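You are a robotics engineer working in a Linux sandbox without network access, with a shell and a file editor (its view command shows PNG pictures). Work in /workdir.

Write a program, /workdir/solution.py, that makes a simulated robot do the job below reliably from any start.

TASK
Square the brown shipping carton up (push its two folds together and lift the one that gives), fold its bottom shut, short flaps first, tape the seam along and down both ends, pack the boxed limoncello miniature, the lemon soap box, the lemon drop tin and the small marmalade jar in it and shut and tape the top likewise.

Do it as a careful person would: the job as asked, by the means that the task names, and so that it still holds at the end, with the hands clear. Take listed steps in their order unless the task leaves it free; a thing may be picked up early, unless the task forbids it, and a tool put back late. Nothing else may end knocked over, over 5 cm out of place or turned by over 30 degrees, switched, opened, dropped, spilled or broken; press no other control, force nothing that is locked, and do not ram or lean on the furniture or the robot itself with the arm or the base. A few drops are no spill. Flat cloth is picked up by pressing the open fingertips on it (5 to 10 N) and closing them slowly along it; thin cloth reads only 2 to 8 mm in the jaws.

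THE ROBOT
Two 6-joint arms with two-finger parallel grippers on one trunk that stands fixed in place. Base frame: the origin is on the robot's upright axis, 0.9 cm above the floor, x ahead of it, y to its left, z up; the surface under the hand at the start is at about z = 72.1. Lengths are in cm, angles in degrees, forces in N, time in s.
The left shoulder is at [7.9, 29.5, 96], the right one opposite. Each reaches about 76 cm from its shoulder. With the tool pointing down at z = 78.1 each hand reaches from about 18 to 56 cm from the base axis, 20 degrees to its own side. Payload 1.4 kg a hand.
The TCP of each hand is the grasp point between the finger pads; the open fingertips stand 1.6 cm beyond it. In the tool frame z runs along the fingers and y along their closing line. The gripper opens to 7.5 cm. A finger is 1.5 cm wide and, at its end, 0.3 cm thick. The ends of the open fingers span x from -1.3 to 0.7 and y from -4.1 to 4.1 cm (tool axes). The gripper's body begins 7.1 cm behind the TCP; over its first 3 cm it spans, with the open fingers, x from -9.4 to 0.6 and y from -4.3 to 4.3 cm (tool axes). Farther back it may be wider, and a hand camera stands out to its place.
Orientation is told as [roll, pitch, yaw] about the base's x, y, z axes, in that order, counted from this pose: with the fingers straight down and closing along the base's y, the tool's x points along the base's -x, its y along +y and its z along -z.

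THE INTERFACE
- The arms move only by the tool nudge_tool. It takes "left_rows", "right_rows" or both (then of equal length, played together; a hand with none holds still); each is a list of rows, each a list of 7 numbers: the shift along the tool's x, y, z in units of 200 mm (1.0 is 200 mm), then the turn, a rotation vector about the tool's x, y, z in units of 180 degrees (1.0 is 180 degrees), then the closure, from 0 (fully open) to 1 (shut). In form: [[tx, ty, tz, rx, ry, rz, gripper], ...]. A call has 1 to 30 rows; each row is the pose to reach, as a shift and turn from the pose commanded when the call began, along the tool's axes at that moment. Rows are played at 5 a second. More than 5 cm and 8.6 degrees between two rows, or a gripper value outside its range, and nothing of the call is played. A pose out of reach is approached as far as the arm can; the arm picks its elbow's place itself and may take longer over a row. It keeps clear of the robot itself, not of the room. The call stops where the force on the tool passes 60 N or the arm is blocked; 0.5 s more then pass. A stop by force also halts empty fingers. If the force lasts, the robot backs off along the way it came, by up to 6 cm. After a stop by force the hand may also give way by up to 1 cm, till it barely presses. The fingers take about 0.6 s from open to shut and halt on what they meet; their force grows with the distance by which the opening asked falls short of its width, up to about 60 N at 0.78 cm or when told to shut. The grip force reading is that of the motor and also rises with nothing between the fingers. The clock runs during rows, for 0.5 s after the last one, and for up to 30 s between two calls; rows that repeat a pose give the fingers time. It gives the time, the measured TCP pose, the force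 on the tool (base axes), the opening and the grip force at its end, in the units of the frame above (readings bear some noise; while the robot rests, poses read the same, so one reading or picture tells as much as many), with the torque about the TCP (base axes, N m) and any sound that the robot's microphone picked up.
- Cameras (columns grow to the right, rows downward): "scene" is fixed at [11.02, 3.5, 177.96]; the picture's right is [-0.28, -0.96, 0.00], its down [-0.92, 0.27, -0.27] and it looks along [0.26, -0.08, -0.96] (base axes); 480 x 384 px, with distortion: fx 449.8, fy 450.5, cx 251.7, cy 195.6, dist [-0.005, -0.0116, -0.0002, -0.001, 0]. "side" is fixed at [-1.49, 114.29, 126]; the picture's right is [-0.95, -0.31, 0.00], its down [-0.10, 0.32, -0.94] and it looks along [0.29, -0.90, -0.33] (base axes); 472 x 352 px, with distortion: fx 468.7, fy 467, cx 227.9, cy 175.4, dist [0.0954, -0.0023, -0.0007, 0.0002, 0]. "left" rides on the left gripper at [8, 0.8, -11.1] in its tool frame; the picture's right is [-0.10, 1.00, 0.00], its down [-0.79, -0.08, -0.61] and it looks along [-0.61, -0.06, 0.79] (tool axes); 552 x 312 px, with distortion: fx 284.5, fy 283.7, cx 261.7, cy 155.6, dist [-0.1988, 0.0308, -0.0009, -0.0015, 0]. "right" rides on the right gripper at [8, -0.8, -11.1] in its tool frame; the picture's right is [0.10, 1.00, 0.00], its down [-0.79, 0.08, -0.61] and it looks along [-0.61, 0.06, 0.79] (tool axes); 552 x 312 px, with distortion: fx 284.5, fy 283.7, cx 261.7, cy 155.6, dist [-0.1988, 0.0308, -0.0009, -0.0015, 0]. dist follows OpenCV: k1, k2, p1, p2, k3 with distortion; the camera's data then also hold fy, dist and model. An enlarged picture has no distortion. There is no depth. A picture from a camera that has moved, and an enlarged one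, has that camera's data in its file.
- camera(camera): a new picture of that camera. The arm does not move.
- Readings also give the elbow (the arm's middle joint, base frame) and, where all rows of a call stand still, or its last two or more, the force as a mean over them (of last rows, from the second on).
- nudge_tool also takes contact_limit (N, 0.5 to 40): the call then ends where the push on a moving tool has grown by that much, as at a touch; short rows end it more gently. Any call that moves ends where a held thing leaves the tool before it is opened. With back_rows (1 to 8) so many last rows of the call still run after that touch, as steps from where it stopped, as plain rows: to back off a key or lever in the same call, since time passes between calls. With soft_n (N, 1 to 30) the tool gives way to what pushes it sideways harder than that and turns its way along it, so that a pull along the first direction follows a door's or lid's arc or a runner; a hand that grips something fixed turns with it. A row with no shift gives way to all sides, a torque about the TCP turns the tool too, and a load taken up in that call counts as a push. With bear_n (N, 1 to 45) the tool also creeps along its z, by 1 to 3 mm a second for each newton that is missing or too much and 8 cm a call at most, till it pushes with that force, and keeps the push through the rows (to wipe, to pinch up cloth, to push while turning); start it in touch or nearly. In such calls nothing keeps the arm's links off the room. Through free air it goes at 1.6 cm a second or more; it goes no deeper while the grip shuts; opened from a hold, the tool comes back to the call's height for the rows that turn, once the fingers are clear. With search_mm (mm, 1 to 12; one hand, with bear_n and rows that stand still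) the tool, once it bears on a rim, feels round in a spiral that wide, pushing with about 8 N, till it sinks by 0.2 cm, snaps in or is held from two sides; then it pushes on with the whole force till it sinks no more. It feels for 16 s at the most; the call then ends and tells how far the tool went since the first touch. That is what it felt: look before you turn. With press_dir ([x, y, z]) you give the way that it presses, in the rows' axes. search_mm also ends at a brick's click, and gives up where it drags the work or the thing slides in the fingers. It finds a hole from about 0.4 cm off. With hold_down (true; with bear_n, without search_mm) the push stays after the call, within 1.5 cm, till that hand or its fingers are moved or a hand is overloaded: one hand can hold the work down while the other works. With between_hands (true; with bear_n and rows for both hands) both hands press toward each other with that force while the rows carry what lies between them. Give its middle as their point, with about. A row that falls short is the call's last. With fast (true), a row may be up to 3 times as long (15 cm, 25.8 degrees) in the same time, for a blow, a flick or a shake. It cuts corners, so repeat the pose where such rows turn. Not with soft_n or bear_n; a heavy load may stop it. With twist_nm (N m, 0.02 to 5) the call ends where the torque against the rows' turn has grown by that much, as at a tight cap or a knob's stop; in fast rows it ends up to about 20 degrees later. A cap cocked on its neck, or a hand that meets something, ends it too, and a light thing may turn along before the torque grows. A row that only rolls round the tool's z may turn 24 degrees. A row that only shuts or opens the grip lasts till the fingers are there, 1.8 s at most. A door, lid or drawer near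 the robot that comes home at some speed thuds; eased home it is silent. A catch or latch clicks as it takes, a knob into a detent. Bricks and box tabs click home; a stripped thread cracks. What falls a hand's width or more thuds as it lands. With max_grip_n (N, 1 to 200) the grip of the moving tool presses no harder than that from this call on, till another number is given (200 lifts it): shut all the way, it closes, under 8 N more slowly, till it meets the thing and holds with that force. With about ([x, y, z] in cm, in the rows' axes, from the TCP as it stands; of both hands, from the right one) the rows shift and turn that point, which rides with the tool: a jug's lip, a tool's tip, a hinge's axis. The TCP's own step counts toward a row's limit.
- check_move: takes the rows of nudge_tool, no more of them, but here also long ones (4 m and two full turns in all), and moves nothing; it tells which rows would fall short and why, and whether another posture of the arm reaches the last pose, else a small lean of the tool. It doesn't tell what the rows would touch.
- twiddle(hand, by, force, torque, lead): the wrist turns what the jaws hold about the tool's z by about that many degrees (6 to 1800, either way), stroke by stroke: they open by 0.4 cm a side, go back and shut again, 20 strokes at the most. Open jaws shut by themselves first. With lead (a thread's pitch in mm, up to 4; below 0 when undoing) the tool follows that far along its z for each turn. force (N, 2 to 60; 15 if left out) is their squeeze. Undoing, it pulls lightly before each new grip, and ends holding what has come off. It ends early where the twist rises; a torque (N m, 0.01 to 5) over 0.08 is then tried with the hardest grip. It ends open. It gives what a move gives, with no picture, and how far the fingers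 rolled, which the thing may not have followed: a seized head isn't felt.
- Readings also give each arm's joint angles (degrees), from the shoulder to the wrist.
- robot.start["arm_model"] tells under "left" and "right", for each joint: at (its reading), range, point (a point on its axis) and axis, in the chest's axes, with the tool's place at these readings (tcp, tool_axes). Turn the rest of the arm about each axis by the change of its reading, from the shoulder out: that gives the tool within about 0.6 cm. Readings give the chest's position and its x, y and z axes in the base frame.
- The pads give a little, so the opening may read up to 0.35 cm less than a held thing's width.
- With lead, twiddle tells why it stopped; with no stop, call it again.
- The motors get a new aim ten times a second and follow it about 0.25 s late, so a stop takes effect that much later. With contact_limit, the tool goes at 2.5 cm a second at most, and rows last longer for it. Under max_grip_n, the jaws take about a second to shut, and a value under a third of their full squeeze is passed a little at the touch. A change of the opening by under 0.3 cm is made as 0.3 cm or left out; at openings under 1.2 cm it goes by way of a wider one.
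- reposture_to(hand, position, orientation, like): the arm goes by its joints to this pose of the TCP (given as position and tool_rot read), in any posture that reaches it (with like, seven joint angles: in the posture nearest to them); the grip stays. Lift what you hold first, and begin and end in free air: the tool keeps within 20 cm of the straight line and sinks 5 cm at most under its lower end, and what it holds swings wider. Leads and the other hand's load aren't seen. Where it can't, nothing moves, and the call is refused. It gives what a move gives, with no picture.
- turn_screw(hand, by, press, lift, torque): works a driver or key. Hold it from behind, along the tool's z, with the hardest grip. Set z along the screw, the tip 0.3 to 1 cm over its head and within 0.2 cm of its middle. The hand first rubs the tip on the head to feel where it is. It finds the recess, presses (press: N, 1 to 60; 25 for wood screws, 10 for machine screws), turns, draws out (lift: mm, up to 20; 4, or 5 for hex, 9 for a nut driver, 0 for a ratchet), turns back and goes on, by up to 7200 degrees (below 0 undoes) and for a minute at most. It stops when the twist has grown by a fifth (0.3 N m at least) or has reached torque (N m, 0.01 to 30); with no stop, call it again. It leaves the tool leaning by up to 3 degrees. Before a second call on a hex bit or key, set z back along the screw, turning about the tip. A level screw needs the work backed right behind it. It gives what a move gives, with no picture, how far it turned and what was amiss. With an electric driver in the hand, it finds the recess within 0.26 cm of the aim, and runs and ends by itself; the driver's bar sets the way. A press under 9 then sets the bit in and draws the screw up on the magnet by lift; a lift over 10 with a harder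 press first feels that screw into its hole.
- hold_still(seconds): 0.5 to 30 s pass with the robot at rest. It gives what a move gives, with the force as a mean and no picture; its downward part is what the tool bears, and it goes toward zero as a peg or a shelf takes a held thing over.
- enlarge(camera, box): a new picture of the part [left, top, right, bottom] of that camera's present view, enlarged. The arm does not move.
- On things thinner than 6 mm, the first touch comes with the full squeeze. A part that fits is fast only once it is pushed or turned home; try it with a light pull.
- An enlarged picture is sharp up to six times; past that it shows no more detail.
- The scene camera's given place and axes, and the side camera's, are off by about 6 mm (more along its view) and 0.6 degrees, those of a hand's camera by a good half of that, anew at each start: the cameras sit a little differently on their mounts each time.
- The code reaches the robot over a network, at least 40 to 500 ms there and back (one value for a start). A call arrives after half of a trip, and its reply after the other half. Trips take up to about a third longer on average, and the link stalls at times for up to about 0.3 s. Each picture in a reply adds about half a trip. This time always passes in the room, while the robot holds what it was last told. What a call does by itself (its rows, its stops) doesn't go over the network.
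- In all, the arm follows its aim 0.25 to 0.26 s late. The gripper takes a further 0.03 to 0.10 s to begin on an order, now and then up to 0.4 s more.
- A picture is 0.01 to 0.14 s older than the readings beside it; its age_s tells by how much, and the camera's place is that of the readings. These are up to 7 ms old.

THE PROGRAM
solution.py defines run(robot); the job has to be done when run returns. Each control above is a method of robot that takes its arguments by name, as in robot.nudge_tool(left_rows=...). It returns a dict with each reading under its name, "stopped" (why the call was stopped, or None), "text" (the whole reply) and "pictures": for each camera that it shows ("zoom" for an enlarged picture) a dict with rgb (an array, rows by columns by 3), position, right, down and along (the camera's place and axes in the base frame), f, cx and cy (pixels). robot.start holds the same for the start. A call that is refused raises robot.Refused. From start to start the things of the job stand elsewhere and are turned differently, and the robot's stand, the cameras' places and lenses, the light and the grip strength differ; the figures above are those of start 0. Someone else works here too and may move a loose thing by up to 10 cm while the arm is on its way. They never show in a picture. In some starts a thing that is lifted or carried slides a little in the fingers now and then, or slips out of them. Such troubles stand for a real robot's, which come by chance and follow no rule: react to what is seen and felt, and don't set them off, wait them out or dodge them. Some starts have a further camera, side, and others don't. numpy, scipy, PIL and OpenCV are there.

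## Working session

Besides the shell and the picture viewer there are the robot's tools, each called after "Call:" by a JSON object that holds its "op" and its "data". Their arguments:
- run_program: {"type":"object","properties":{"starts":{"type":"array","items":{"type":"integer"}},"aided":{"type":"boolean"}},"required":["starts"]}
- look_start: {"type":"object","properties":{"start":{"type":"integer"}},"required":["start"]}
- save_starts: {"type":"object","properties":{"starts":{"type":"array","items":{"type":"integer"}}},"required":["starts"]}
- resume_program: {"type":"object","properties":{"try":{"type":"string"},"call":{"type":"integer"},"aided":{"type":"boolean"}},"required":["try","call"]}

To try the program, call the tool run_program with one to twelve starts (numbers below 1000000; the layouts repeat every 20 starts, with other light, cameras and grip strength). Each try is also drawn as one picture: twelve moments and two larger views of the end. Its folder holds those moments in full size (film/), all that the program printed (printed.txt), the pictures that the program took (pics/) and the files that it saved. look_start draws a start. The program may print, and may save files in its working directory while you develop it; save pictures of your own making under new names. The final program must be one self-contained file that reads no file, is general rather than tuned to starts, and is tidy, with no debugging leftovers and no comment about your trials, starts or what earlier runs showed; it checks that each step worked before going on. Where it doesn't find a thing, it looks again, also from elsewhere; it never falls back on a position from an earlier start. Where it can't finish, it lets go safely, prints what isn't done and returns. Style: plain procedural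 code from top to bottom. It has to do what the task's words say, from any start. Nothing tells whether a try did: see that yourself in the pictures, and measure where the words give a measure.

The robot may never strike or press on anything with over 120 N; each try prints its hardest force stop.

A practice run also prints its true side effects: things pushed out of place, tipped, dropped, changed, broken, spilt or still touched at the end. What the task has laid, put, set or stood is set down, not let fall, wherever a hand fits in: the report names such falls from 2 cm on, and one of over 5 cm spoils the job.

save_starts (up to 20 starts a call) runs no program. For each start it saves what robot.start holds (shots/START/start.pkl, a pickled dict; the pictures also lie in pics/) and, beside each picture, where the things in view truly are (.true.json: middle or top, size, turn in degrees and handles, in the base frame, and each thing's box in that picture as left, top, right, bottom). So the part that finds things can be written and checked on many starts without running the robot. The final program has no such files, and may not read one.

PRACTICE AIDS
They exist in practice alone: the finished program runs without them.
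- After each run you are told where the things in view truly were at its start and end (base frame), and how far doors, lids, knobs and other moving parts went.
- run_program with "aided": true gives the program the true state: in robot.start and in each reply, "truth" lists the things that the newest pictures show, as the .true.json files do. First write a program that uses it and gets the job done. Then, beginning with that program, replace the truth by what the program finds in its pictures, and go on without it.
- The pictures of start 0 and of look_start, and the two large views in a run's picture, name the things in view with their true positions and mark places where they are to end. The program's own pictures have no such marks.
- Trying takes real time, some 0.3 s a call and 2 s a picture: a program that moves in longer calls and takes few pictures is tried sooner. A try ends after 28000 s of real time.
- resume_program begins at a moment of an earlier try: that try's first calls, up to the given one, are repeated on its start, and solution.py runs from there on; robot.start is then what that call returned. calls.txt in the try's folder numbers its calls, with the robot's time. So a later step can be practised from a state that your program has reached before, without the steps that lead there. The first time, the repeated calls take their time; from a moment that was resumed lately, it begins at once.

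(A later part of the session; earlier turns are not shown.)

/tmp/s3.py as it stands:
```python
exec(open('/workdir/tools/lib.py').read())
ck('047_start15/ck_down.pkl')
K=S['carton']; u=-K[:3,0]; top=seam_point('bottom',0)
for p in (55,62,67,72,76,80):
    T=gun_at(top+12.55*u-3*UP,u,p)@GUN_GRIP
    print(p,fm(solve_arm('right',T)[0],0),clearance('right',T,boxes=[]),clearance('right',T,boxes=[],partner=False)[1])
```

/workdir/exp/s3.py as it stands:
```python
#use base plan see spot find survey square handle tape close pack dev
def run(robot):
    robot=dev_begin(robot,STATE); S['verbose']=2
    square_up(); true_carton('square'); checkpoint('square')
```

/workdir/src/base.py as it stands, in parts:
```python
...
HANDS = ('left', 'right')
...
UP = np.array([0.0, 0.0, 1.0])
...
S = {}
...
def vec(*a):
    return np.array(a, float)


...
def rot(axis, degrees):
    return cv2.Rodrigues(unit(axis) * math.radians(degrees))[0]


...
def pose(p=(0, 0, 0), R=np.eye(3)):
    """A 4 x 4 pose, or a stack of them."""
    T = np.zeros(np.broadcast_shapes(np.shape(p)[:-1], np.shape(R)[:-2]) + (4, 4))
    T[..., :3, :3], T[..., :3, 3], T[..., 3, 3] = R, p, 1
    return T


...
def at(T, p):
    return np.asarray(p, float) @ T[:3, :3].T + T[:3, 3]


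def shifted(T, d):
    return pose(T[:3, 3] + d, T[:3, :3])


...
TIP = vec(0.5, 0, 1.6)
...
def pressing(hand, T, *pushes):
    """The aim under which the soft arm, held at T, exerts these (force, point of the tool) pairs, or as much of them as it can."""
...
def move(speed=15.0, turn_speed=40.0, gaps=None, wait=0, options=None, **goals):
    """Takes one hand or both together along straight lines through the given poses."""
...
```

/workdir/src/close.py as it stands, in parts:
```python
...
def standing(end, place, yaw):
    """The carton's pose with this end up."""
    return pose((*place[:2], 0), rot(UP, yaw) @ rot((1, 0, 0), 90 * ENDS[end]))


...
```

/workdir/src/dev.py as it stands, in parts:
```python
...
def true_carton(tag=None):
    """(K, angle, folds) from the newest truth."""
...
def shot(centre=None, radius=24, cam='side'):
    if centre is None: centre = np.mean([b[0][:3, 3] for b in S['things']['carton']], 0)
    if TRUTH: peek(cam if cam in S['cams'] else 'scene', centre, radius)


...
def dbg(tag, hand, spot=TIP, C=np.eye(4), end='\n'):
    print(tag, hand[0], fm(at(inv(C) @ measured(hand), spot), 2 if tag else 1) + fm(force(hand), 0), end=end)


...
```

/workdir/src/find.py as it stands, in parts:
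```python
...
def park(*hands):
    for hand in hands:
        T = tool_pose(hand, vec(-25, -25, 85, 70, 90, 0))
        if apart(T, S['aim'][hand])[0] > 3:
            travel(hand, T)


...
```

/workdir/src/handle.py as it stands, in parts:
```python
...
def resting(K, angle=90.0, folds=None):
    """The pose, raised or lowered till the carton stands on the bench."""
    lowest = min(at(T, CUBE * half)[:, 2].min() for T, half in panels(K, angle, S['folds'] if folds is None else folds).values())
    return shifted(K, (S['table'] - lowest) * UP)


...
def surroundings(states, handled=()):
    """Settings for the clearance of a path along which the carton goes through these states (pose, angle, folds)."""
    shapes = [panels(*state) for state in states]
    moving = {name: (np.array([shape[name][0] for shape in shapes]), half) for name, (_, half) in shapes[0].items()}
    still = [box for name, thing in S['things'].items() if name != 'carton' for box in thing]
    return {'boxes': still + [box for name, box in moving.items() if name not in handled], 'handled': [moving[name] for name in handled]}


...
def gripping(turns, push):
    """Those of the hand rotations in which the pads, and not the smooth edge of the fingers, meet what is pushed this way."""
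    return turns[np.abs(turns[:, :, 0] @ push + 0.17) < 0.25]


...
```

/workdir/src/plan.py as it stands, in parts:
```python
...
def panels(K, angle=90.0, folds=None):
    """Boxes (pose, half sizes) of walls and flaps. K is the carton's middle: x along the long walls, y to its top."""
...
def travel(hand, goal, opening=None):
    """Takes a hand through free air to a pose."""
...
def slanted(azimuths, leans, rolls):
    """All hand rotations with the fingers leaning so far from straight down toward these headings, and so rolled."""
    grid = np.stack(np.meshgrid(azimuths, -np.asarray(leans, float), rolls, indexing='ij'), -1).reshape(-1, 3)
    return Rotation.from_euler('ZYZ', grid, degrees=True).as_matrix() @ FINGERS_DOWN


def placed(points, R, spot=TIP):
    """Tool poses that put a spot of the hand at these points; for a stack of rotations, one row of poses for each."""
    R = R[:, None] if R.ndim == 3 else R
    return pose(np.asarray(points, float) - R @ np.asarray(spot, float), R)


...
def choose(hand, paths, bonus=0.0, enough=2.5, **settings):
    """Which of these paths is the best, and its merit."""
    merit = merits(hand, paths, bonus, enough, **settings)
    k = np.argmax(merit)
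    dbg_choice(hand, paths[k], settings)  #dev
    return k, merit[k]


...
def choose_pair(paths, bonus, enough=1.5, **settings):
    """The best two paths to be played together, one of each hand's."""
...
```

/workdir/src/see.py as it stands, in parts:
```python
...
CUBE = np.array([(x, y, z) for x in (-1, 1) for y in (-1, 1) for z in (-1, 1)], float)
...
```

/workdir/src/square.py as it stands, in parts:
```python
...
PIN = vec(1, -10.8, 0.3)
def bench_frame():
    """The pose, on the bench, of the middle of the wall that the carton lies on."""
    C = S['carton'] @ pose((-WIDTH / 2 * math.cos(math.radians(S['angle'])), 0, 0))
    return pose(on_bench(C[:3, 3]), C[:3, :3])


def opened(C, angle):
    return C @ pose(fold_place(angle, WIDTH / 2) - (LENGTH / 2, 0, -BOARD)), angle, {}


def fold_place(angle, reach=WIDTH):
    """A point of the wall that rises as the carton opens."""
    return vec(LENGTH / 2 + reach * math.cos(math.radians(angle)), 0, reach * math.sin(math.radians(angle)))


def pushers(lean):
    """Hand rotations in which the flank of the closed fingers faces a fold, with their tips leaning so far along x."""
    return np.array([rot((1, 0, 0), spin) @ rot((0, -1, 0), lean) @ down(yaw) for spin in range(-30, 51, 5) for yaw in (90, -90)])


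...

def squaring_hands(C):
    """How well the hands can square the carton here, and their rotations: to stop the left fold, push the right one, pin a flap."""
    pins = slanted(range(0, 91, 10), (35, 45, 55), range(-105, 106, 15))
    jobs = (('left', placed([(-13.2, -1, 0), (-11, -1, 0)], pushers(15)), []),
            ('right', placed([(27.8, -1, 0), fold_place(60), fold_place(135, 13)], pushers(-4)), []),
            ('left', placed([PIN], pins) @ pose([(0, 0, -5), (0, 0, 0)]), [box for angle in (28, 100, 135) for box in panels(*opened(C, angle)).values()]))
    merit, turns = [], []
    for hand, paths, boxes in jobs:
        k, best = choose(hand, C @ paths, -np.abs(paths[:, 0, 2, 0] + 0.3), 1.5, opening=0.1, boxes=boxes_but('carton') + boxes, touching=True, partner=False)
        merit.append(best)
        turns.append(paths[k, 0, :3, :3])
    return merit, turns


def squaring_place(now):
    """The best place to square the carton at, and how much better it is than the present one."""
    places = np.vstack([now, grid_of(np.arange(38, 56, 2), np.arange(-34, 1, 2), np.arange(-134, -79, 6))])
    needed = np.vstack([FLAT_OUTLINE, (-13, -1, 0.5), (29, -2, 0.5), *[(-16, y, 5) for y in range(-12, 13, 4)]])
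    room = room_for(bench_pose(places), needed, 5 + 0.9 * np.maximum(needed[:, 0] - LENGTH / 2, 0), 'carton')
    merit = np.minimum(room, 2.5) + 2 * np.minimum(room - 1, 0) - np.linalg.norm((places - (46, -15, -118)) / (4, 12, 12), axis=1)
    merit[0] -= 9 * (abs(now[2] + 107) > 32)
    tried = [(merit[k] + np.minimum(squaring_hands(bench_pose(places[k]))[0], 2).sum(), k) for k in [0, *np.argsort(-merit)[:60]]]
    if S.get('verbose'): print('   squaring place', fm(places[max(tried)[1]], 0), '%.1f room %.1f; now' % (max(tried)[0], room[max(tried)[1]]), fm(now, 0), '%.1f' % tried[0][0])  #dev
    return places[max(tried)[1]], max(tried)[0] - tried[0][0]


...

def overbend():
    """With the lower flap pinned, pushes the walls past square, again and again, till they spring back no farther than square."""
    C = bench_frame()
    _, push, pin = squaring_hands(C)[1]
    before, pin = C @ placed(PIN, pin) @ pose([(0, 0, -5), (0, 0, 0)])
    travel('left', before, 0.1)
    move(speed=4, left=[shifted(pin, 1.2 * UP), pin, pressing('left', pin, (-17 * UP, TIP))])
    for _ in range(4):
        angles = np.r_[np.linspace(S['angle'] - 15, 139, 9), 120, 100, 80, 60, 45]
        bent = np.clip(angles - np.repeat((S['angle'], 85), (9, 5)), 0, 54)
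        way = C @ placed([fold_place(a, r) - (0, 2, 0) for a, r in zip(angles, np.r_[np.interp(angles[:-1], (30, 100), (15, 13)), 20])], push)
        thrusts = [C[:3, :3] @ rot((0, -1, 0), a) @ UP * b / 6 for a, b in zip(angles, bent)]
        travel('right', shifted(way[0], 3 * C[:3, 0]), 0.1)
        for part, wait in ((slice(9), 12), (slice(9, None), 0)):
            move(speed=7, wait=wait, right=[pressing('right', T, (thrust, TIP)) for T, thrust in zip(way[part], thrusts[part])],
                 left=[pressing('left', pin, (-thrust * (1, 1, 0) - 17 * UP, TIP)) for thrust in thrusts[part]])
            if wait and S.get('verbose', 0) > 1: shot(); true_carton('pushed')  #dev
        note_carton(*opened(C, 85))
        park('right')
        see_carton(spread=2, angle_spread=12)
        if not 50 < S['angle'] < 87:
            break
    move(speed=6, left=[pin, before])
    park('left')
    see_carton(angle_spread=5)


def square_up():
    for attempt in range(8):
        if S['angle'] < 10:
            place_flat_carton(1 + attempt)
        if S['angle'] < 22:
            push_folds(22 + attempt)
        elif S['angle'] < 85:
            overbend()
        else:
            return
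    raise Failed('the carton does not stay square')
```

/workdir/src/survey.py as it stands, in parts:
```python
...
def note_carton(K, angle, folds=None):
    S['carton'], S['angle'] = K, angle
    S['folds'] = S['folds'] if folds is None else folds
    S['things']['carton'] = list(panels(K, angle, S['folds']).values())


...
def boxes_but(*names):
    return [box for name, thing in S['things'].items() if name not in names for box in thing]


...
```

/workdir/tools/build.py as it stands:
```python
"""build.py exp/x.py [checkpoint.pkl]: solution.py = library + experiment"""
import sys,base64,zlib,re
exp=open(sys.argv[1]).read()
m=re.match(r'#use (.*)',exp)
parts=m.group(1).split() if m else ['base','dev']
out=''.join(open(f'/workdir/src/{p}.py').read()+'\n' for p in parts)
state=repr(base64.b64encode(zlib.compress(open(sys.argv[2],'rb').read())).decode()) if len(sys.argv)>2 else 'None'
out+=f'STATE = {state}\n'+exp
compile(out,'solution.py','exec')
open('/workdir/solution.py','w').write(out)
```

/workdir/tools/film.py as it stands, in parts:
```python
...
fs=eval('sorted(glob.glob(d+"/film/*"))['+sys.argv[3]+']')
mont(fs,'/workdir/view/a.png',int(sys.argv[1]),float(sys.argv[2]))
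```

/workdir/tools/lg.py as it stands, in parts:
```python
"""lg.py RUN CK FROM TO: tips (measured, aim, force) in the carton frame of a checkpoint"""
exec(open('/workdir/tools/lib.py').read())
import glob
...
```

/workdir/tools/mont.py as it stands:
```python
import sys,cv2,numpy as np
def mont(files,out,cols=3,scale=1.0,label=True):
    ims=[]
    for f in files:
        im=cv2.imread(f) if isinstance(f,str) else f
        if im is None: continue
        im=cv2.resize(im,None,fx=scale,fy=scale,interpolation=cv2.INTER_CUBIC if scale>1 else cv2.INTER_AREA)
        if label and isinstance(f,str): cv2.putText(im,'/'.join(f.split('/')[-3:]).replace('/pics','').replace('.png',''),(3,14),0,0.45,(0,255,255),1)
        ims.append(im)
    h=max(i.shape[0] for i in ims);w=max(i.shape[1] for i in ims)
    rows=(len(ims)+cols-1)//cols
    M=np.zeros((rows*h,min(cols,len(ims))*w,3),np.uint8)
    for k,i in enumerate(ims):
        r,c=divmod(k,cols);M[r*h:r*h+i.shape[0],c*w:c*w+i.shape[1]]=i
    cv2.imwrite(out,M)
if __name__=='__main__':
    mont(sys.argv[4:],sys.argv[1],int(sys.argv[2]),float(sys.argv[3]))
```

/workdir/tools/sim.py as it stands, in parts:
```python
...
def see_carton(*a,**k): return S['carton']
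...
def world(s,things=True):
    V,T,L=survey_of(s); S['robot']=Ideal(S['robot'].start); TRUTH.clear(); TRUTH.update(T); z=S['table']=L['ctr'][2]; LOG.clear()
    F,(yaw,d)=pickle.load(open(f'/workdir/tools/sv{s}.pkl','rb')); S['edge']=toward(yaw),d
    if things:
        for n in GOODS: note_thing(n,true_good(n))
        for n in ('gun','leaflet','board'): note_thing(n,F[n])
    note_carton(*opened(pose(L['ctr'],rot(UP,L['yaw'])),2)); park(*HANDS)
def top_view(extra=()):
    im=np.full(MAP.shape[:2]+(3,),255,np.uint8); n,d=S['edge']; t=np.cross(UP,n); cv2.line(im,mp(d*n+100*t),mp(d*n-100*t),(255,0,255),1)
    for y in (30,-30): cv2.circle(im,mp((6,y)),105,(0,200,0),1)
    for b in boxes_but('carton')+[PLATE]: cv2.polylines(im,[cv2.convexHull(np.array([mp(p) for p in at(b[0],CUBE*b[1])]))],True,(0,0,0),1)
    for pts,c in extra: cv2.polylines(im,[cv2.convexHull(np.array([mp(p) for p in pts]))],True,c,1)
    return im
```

```bash
cd /workdir; python - <<'EOF'
s=open('src/square.py').read()
a=s.index('def squaring_hands(C):'); b=s.index('def squaring_place(now):')
s=s[:a]+'''def pinning():
    """Tool poses, as seen from the carton, that pin its lower flap."""
    return placed([PIN], slanted(range(0, 91, 10), (35, 45, 55), range(-105, 106, 15)))


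def squaring_hands(C):
    """How well the hands can square the carton here, and their rotations: to stop the left fold, push the right one, pin a flap."""
    jobs = (('left', placed([(-13.2, -1, 0), (-11, -1, 0)], pushers(15)), ()),
            ('right', placed([(27.8, -1, 0), fold_place(45), fold_place(90)], pushers(-4)), ()), ('left', pinning(), (28, 135)))
    merit, turns = [], []
    for hand, paths, angles in jobs:
        boxes = boxes_but('carton') + [box for angle in angles for box in panels(*opened(C, angle)).values()]
        k, best = choose(hand, C @ paths, -np.abs(paths[:, 0, 2, 0] + 0.3), 1.5, opening=0.1, boxes=boxes, touching=True, partner=False)
        merit.append(best)
        turns.append(paths[k, 0, :3, :3])
    return merit, turns


'''+s[b:]
a=s.index('def overbend():'); b=s.index('def square_up():')
s=s[:a]+'''def overbend():
    """With the lower flap pinned, pushes the walls so far past square that they spring back to square."""
    C, now = bench_frame(), S['angle']
    angles = np.r_[np.linspace(now - 12, 136, 9), 120, 100, 82]
    states = [opened(C, a) for a in np.maximum(angles, now)]
    points = [fold_place(a) - fold_place(max(a, 90), 2.2) + fold_place(0, 0) for a in angles]
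    pushes = placed(points, gripping(slanted(range(90, 271, 15), (10, 20, 30, 40), range(0, 360, 15)), vec(-1, 0, 0)))
    pair = choose_pair({'left': C @ pinning().repeat(len(angles), 1), 'right': C @ pushes}, {'left': 0, 'right': -pushes[:, 0, 0, 2]},
                       opening=0.1, touching=True, **surroundings(states, ['right', 'back']))
    pin, way = pair['left'][0], pair['right']
    thrusts = [C[:3, :3] @ rot((0, -1, 0), a) @ UP * np.clip(a - rest, 0, 54) / 6 for a, rest in zip(angles, np.repeat((now, 85), (9, 3)))]
    travel('left', pin @ pose((0, 0, -5)), 0.1)
    move(speed=4, left=[shifted(pin, 1.2 * UP), pin, pressing('left', pin, (-17 * UP, TIP))])
    travel('right', shifted(way[0], 2 * C[:3, 0]), 0.1)
    for part, wait in ((slice(9), 6), (slice(9, None), 0)):
        move(speed=7, wait=wait, right=[pressing('right', T, (thrust, TIP)) for T, thrust in zip(way[part], thrusts[part])],
             left=[pressing('left', pin, (-thrust * (1, 1, 0) - 17 * UP, TIP)) for thrust in thrusts[part]])
        if wait and S.get('verbose', 0) > 1: shot(); dbg('', 'right', TIP, C, ' '); true_carton('pushed')  #dev
    move(speed=6, left=[pin, pin @ pose((0, 0, -5))], right=shifted(way[-1], 4 * C[:3, 0] + 3 * UP))
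    note_carton(*opened(C, 88))
    park(*HANDS)
    see_carton(spread=2, angle_spread=12)


'''+s[b:]
open('src/square.py','w').write(s)
EOF
python tools/build.py exp/s3.py runs/076_start9/ck_open.pkl
```

```text
(no output)
```

Call:
{"op": "resume_program", "data": {"try": "076_start9", "call": 121, "aided": true}}

```text
start 9: the program ran to its end; ended at 384 s after 23 calls; force stops 0; side effects: none; picture: runs/078_start9/film.png
truly, at the start (base frame, cm): boxed limoncello miniature middle [40.3, 16.9, 74.7], turned -107.0 degrees; brown shipping carton inside top [27.4, -15.9, 79.9], turned -11.0 degrees; lemon soap box middle [31.9, 20.0, 74.3], turned -107.0 degrees; lemon drop tin middle [52.3, 17.7, 74.4], turned -110.0 degrees; small marmalade jar middle [48.9, 8.5, 75.0], turned -110.0 degrees; terracotta tile middle [38.5, 60.7, 72.5], turned -95.0 degrees; brown shipping carton left wall middle [24.9, -10.9, 72.9], turned to 2.0 degrees (shut 90.0, open 0.0); brown shipping carton left top flap middle [26.5, -2.6, 72.9], turned to 0.0 degrees (shut 90.0, open 0.0); brown shipping carton left bottom flap middle [23.2, -19.2, 72.9], turned to 0.0 degrees (shut 90.0, open 0.0); brown shipping carton front top flap middle [30.0, -2.9, 72.2], turned to 0.0 degrees (shut 90.0, open 0.0); brown shipping carton front bottom flap middle [26.6, -20.3, 72.2], turned to 0.0 degrees (shut 90.0, open 0.0); brown shipping carton back wall middle [43.0, -14.5, 73.1], turned to 178.0 degrees (shut 90.0, open 0.0); brown shipping carton back top flap middle [44.7, -5.8, 73.1], turned to 0.0 degrees (shut 90.0, open 0.0); folded blue t-shirt middle [57.8, 58.2, 77.2], turned -95.0 degrees; brown shipping carton back bottom flap middle [41.3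, -23.2, 73.1], turned to 0.0 degrees (shut 90.0, open 0.0); folded blue t-shirt middle [57.9, 57.7, 75.1], turned -93.0 degrees
truly, at the end (base frame, cm): brown shipping carton middle [45.3, -11.7, 72.2], turned -107.0 degrees; boxed limoncello miniature middle [40.3, 16.9, 74.7], turned -107.0 degrees; brown shipping carton inside top [41.1, -10.4, 79.9], turned -107.0 degrees; lemon soap box middle [31.9, 20.0, 74.3], turned -107.0 degrees; lemon drop tin middle [52.3, 17.7, 74.4], turned -110.0 degrees; small marmalade jar middle [48.9, 8.5, 75.0], turned -110.0 degrees; brown shipping carton right bottom flap middle [33.9, -20.0, 79.9], turned to -0.1 degrees (shut 90.0, open 0.0)
truly, parts that move: brown shipping carton left wall turns from 90 (shut) to 0 (open) degrees: 2 at the start, 2 to 135 on the way, 89.4 at the end; brown shipping carton left top flap turns from 90 (shut) to 0 (open) degrees: 0 at the start, 0 to 0.3 on the way, 0.3 at the end; brown shipping carton left bottom flap turns from 90 (shut) to 0 (open) degrees: 0 at the start, 0 to 0.4 on the way, 0.4 at the end; brown shipping carton front top flap turns from 90 (shut) to 0 (open) degrees: 0 at the start, 0 to 0.2 on the way, 0.2 at the end; brown shipping carton front bottom flap turns from 90 (shut) to 0 (open) degrees: 0 at the start, 0 to 0.3 on the way, -0 at the end; brown shipping carton back wall turns from 90 (shut) to 0 (open) degrees: 178 at the start, 45 to 178 on the way, 90.6 at the end; brown shipping carton back top flap turns from 90 (shut) to 0 (open) degrees: 0 at the start, 0 to 0.5 on the way, 0.5 at the end; brown shipping carton back bottom flap turns from 90 (shut) to 0 (open) degrees: 0 at the start, 0 to 0.5 on the way, 0.5 at the end
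   apart 8.8
 r (1.3 -0.6 10.3)(-5 -8 11) [127] pushed carton (46.9 -6.6 77.7) e az -107 z -0.00 fz -0.00 nz 1.00 ang 135.0  
   seen (44.9 -11.7 79.2) az -106 (85.0) share 0.78 wide 0.0
   apart 8.8
 r (1.7 -0.5 9.8)(-6 -8 11) [138] pushed carton (46.9 -6.6 77.7) e az -107 z -0.00 fz -0.00 nz 1.00 ang 135.0  
   seen (45.1 -11.1 79.2) az -106 (89.5) share 0.73 wide 0.0
[143] square carton (45.3 -11.8 79.9) e az -107 z 0.00 fz -0.00 nz 1.00 ang 89.4  
CHECKPOINT square call 144 clock 383.6
```

```bash
cd /workdir; sed -i "s/elif S\['angle'\] < 85:/elif S['angle'] < 86.5:/" src/square.py; cat > /tmp/b.py <<'EOF'
exec(open('/workdir/tools/lib.py').read()); exec(open('/workdir/tools/sim.py').read())
ims=[]
for s in range(20):
    world(s); K=resting(standing('bottom',(45,-14),-47))
    im=top_view([(at(K,CUBE*(11,5,7.5)),(0,0,255))])[50:,30:310].copy(); cv2.putText(im,str(s),(3,15),0,0.5,(0,0,0),1); ims.append(cv2.copyMakeBorder(im,1,1,1,1,0))
cv2.imwrite('view/a.png',np.vstack([np.hstack(ims[i:i+5]) for i in range(0,20,5)]))
EOF
python /tmp/b.py
```

```text
(no output)
```

View /workdir/view/a.png

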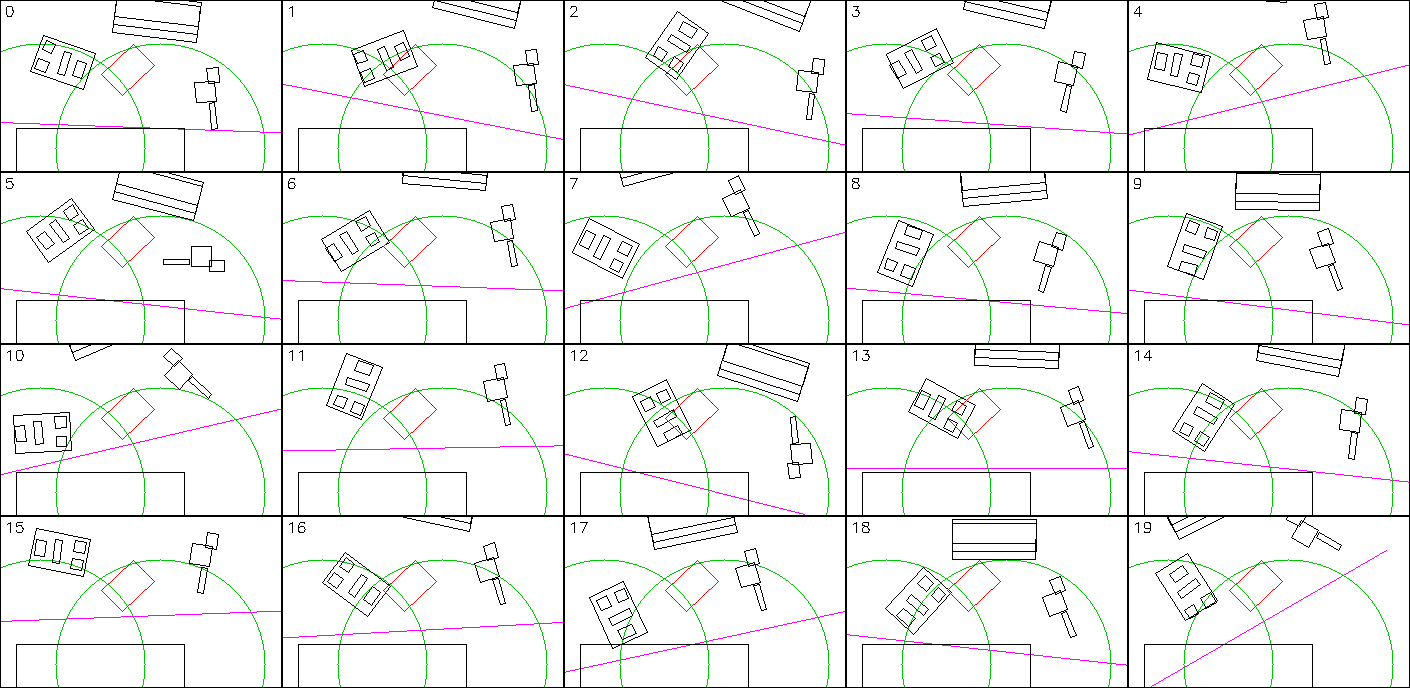

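```bash
cd /workdir && wc -l src/*.py && cat src/base.py
```

```text
  344 src/base.py
   26 src/close.py
  188 src/dev.py
  108 src/find.py
  274 src/handle.py
   81 src/pack.py
  161 src/plan.py
  191 src/see.py
   88 src/spot.py
  169 src/square.py
  128 src/survey.py
  119 src/tape.py
 1877 total
import itertools
import math

import cv2
import numpy as np
from scipy import ndimage, optimize
from scipy.spatial.transform import Rotation

HANDS = ('left', 'right')
SIDE = {'left': 1.0, 'right': -1.0}
UP = np.array([0.0, 0.0, 1.0])
FINGERS_DOWN = np.diag([-1.0, 1.0, -1.0])
FULL_GAP, BENCH_HEIGHT = 7.5, 72.6
S = {}


class Failed(Exception):
    """A step could not be done."""


class Slipped(Failed):
    """What a hand held has left it."""


# ---------------------------------------------------------------- poses

def vec(*a):
    return np.array(a, float)


def unit(v):
    v = np.asarray(v, float)
    return v / (np.linalg.norm(v) + 1e-12)


def rot(axis, degrees):
    return cv2.Rodrigues(unit(axis) * math.radians(degrees))[0]


def rotvec(R):
    return np.degrees(Rotation.from_matrix(R).as_rotvec())


def from_rotvec(v):
    return cv2.Rodrigues(np.radians(np.asarray(v, float)))[0]


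def pose(p=(0, 0, 0), R=np.eye(3)):
    """A 4 x 4 pose, or a stack of them."""
    T = np.zeros(np.broadcast_shapes(np.shape(p)[:-1], np.shape(R)[:-2]) + (4, 4))
    T[..., :3, :3], T[..., :3, 3], T[..., 3, 3] = R, p, 1
    return T


def inv(T):
    return pose(-T[:3, :3].T @ T[:3, 3], T[:3, :3].T)


def at(T, p):
    return np.asarray(p, float) @ T[:3, :3].T + T[:3, 3]


def shifted(T, d):
    return pose(T[:3, 3] + d, T[:3, :3])


def turned(T, point, axis, degrees):
    R = rot(axis, degrees)
    return pose(point + R @ (T[:3, 3] - point), R @ T[:3, :3])


def axes(z, x):
    """Rotation whose z is given and whose x is as near as possible to the given one."""
    z = unit(z)
    x = unit(np.asarray(x, float) - z * np.dot(x, z))
    return np.column_stack([x, np.cross(z, x), z])


def down(yaw=0.0):
    return rot(UP, yaw) @ FINGERS_DOWN


def heading(v):
    return math.degrees(math.atan2(v[1], v[0]))


def toward(degrees):
    return vec(math.cos(math.radians(degrees)), math.sin(math.radians(degrees)), 0)


def wrap(a, period=360.0):
    return (a + period / 2) % period - period / 2


def between(A, B, t):
    return pose(A[:3, 3] * (1 - t) + B[:3, 3] * t, A[:3, :3] @ from_rotvec(t * rotvec(A[:3, :3].T @ B[:3, :3])))


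def apart(A, B):
    return np.linalg.norm(A[:3, 3] - B[:3, 3]), np.linalg.norm(rotvec(A[:3, :3].T @ B[:3, :3]))


# ---------------------------------------------------------------- the arms

JOINT_RANGE = np.array([[-148, 173], [-88, 118], [2, 175], [-88, 88], [2, 178], [-118, 118]], float)
UPPER_ARM, FOREARM, ELBOW_OFFSET, WRIST_LINK = 26.4, 25.22, 13.76, 7.4
JOINT_STIFFNESS = vec(80, 80, 80, 10, 10, 10)
MOST_LAG, MOST_GIVE = vec(4, 4, 4, 12, 12, 8), 25
TIP = vec(0.5, 0, 1.6)
SAG = vec(0, 2.5, 0.3, 4.5, 3, 0)
WRIST_IN_TOOL = vec(-4.4, 0, -16.63)


def solve_arm(hand, T):
    """Joint angles, the least room to a joint's end (degrees) and points of the arm, for one tool pose or many."""
    side = SIDE[hand]
    foot = vec(6, 30 * side, 96)
    x, y, z = T[..., :3, 0], T[..., :3, 1], T[..., :3, 2]
    wrist = T[..., :3, 3] + T[..., :3, :3] @ WRIST_IN_TOOL
    azimuth = np.arctan2(wrist[..., 1] - foot[1], wrist[..., 0] - foot[0])
    out = np.stack([np.cos(azimuth), np.sin(azimuth), 0 * azimuth], -1)
    across = np.stack([-out[..., 1], out[..., 0], out[..., 2]], -1)

    def way(angle):
        return out * np.sin(angle)[..., None] + UP * np.cos(angle)[..., None]

    lean = np.arcsin(np.clip((z * across).sum(-1), -1, 1))
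    pitch = np.arctan2((z * out).sum(-1), z[..., 2]) % (2 * math.pi)
    shoulder = foot + 2 * out
    bend = wrist - WRIST_LINK * way(pitch)
    r, h = ((bend - shoulder) * out).sum(-1), bend[..., 2] - foot[2]
    span = np.hypot(r, h)
    knee = np.arccos(np.clip((span ** 2 - UPPER_ARM ** 2 - FOREARM ** 2) / (2 * UPPER_ARM * FOREARM), -1, 1))
    lift = np.arctan2(r, h) - np.arctan2(FOREARM * np.sin(knee), UPPER_ARM + FOREARM * np.cos(knee))
    back = way(pitch + math.pi / 2)
    roll = np.arctan2((back * y).sum(-1), (back * x).sum(-1))
    knee = knee + math.radians(ELBOW_OFFSET)
    q = np.degrees(np.stack([-side * azimuth, lift, knee, pitch - lift - knee, math.pi / 2 + side * lean, side * roll], -1))
    ends = JOINT_RANGE + np.abs(S['offsets'][hand])[:, None] * (1, -1)
    room = np.minimum(np.minimum(q - ends[:, 0], ends[:, 1] - q).min(-1), 6 * (UPPER_ARM + FOREARM - span))
    elbow = shoulder + UPPER_ARM * way(lift)
    crook = elbow + 6 * way(lift + knee - math.pi / 2) + 3 * way(lift + knee)
    return q, room, np.stack([shoulder, elbow, crook, bend, bend - 5.5 * back, wrist - 6 * back, wrist], -2)


ARM_CHAIN = np.array([(1 - t) * np.eye(7)[a] + t * np.eye(7)[b] for a, b, ts in (
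    (0, 1, (0.4, 0.6, 0.8, 1)), (2, 3, (0, 0.2, 0.4, 0.6, 0.8, 1)), (4, 5, (0.3, 1)), (5, 6, (1,))) for t in ts])
ARM_RADII = vec(3.8, 3.8, 4, 4.8, 4.2, 3.6, 3.4, 3.4, 3.6, 4.2, 3, 3.7, 3.5)
PLATE = (pose((4, 0, 82.2)), vec(12, 42, 3.3))


FINGER = np.array([(0.45, 1.4, 0.2), (0.3, 0, 0.3), (-1, 0, 0.3), (-1.8, -0.9, 0.4), (0.1, -1.8, 0.55), (-2.6, -1.8, 0.55), (-0.1, -2.8, 0.7),
                   (-3.6, -2.8, 0.7), (-0.3, -3.8, 0.9), (-2.3, -3.8, 0.9), (-4.6, -3.8, 0.9), (-6.3, -5, 1), (-0.5, -6, 1.2), (-3, -6, 1.2),
                   (-5.6, -6, 1.2), (-8.2, -6.2, 1.2)])
PALM = 2 * len(FINGER)


def hand_balls(hand, opening):
    """Balls (tool frame, with radius) that cover the hand: the fingers from their tips on, then from PALM on the rest."""
    balls = [(x, s * (opening / 2 + 0.8 * r), z, r) for x, z, r in FINGER for s in (1, -1)]
    balls += [(x, y, -7.8, 1.2) for x in (-0.5, -4.4, -8.3) for y in (-3.4, 0, 3.4)]
    balls += [(-4.4, 0, -10.5, 3.1), (-4.4, 0, -13.5, 3.1), (-8, 0, -9.8, 1.6)]
    balls += [(x, 0.8 * SIDE[hand], -12.4, r) for x, r in ((1, 0.9), (3.5, 0.9), (6, 0.9), (9, 2.0))]
    return np.array(balls)


def arm_balls(hand, T, opening, held=None):
    """Room to the joints' ends, and middles and radii of balls that cover hand, load and arm."""
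    _, room, points = solve_arm(hand, T)
    local = hand_balls(hand, opening)
    if held is not None:
        local = np.vstack([local, held])
    middles = local[:, :3] @ np.swapaxes(T[..., :3, :3], -1, -2) + T[..., None, :3, 3]
    return room, np.concatenate([middles, ARM_CHAIN @ points], -2), np.r_[local[:, 3], ARM_RADII]


def box_distance(points, box):
    """How far points are outside a box (pose, half sizes); inside it, below zero."""
    T = np.asarray(box[0], points.dtype)[..., None, :3, :]
    x, y, z = (points[..., k] - T[..., k, 3] for k in range(3))
    a, b, c = (np.abs(x * T[..., 0, k] + y * T[..., 1, k] + z * T[..., 2, k]) - float(box[1][k]) for k in range(3))
    return np.sqrt(np.maximum(a, 0) ** 2 + np.maximum(b, 0) ** 2 + np.maximum(c, 0) ** 2) + np.minimum(np.maximum(np.maximum(a, b), c), 0)


def tool_pose(hand, q):
    """The tool pose at these joint angles, for one set or many."""
    side = SIDE[hand]
    q = np.radians(q)[..., None]
    out = np.cos(q[..., 0, :]) * vec(1, 0, 0) - side * np.sin(q[..., 0, :]) * vec(0, 1, 0)
    across = np.cross(UP, out)
    upper, fore, link = [out * np.sin(a) + UP * np.cos(a) for a in (
        q[..., 1, :], q[..., 1:3, :].sum(-2) - math.radians(ELBOW_OFFSET), q[..., 1:4, :].sum(-2))]
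    wrist = vec(6, 30 * side, 96) + 2 * out + UPPER_ARM * upper + FOREARM * fore + WRIST_LINK * link
    z = link * np.sin(q[..., 4, :]) - side * across * np.cos(q[..., 4, :])
    back = np.cross(across, link)
    x = back * np.cos(q[..., 5, :]) - side * np.cross(z, back) * np.sin(q[..., 5, :])
    R = np.stack([x, np.cross(z, x), z], -1)
    return pose(wrist - R @ WRIST_IN_TOOL, R)


def eased(hand, T):
    """The poses, with the fingers tilted away from the shoulder as far as it takes to reach them with room to spare."""
    out = (T[..., :3, 3] - vec(6, 30 * SIDE[hand], 0)) * vec(1, 1, 0)
    axis = np.cross(out, UP) / np.linalg.norm(out, axis=-1, keepdims=True)
    for _ in range(5):
        tilt = np.clip(0.5 * (9 - solve_arm(hand, T)[1]), 0, 6)[..., None] * axis
        T = pose(T[..., :3, 3], Rotation.from_rotvec(tilt.reshape(-1, 3), degrees=True).as_matrix().reshape(T[..., :3, :3].shape) @ T[..., :3, :3])
    return T


def jacobian(hand, q, point):
    """How far a point of the tool moves (m) for a radian of each joint."""
    T = tool_pose(hand, q[..., None, :] + np.eye(7, 6) * math.degrees(1e-3))
    places = T[..., :3, :3] @ point + T[..., :3, 3]
    return (places[..., :6, :] - places[..., 6:, :]) * 10


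def corrected(hand, T, sense=1):
    """The true pose for one that the motors read; with sense -1, the reverse."""
    q = solve_arm(hand, T)[0]
    return tool_pose(hand, q + sense * (S['offsets'][hand] - SAG * jacobian(hand, q, vec(-3, 0, -10))[..., 2]))


def within_range(hand, q):
    return tool_pose(hand, np.clip(q, *(JOINT_RANGE + (np.abs(S['offsets'][hand]) + 2)[:, None] * (1, -1)).T))


def reachable(hand, T):
    room, middles, radii = arm_balls(hand, T, S['gap'][hand])
    return room.min() >= 1 and (box_distance(middles, PLATE) - radii).min() >= 1.8


def pressing(hand, T, *pushes):
    """The aim under which the soft arm, held at T, exerts these (force, point of the tool) pairs, or as much of them as it can."""
    if not reachable(hand, T):
        return T
    q = solve_arm(hand, T)[0]
    give = np.degrees(sum(jacobian(hand, q, point) @ push for push, point in pushes) / JOINT_STIFFNESS)
    aims = (within_range(hand, q + share * give) for share in np.linspace(1, 0.1, 10) * MOST_GIVE / max(MOST_GIVE, *np.abs(give)))
    return next((aim for aim in aims if reachable(hand, aim)), T)


def note(reply):
    """Keeps the readings of a reply."""
    if 'left_position' in reply:
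        S['reading'] = reply
    S['heard'] = S.get('heard', '') + str(reply.get('heard') or '')
    return reply


def read_pose(hand):
    r = S['reading']
    turn = Rotation.from_euler('xyz', r[hand + '_tool_rot'], degrees=True).as_matrix()
    return pose(r[hand + '_position'], turn @ FINGERS_DOWN)


def measured(hand):
    return corrected(hand, read_pose(hand))


def gap(hand):
    return S['reading'][hand + '_finger_gap']


def force(hand):
    return np.array(S['reading'][hand + '_force'], float)


def play(paths, gaps=None, **options):
    """Plays tool poses (base frame, five a second)."""
    count = max(len(p) for p in paths.values())
    gaps = gaps or {}
    for hand, path in paths.items():
        if not reachable(hand, np.array(path)):
            print('   unreachable', *[(fm(T[:3, 3]), fm(solve_arm(hand, T)[0], 0), '%.0f' % solve_arm(hand, T)[1]) for T in path if not reachable(hand, T)][:1])  #dev
            raise Failed('the %s hand cannot reach where it should go' % hand)
    for first in range(0, count, 30):
        rows = {}
        for hand, path in paths.items():
            start = inv(S['sent'][hand])
            wanted = np.broadcast_to(gaps.get(hand, S['gap'][hand]), count)
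            rows[hand + '_rows'] = []
            for i in range(first, min(first + 30, count)):
                T = path[min(i, len(path) - 1)]
                S['sent'][hand] = corrected(hand, T, -1)
                step = start @ S['sent'][hand]
                rows[hand + '_rows'].append([float(v) for v in (*step[:3, 3] / 20, *rotvec(step[:3, :3]) / 180,
                                                                np.clip(1 - wanted[i] / FULL_GAP, 0, 1))])
            S['aim'][hand], S['gap'][hand] = T, float(wanted[i])
        reply = note(S['robot'].nudge_tool(**rows, **options))
        if 'out of reach' in reply['text']:
            raise Failed('a hand fell short')
        if reply['stopped']:
            for hand in paths:
                S['aim'][hand], S['sent'][hand] = measured(hand), read_pose(hand)
            if 'left the tool' not in reply['text']:
                raise Failed('a hand met something')
            if any(S['held'][hand] is not None for hand in paths):
                raise Slipped('a thing slipped out of the fingers')
            return move(4, 20, wait=2, **{hand: path[-1] for hand, path in paths.items()})


def move(speed=15.0, turn_speed=40.0, gaps=None, wait=0, options=None, **goals):
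    """Takes one hand or both together along straight lines through the given poses."""
    goals = {hand: g if isinstance(g, list) else [g] for hand, g in goals.items()}
    paths = {hand: [] for hand in goals}
    last = {hand: S['aim'][hand] for hand in goals}
    for k in range(max(len(g) for g in goals.values())):
        ends = {hand: g[min(k, len(g) - 1)] for hand, g in goals.items()}
        lengths = [apart(last[hand], ends[hand]) for hand in goals]
        n = max(1, *(math.ceil(max(d * 5 / speed, a * 5 / turn_speed) - 1e-6) for d, a in lengths))
        for hand in goals:
            paths[hand] += [between(last[hand], ends[hand], (i + 1) / n) for i in range(n)]
        last = ends
    for hand in goals:
        paths[hand] += [last[hand]] * wait
    play(paths, gaps, **(options or {}))


def follow(speed=6.0, **paths):
    """Goes through the poses one by one, each time aiming ahead by as much as the soft joints last fell short."""
    lag = {hand: np.zeros(6) for hand in paths}
    for step in zip(*paths.values()):
        move(speed, **{hand: within_range(hand, solve_arm(hand, T)[0] + lag[hand]) for hand, T in zip(paths, step)})
        for hand in paths:
            lag[hand] = np.clip(solve_arm(hand, S['aim'][hand])[0] - solve_arm(hand, measured(hand))[0], -MOST_LAG, MOST_LAG)


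def grip(wait=3, options=None, **gaps):
    play({hand: [S['aim'][hand]] * wait for hand in gaps}, gaps, **(options or {}))


def begin(robot):
    S.clear()
    S['robot'] = robot
    note(robot.start)
    S['offsets'] = {hand: np.zeros(6) for hand in HANDS}
    S['mounts'] = {camera: np.eye(4) for camera in HANDS + ('scene',)}
    S['sent'] = {hand: read_pose(hand) for hand in HANDS}
    S['aim'] = {hand: measured(hand) for hand in HANDS}
    S['gap'] = {hand: FULL_GAP for hand in HANDS}
    S['held'] = {hand: None for hand in HANDS}
    S['things'], S['poses'], S['folds'], S['table'] = {}, {}, {}, BENCH_HEIGHT
```

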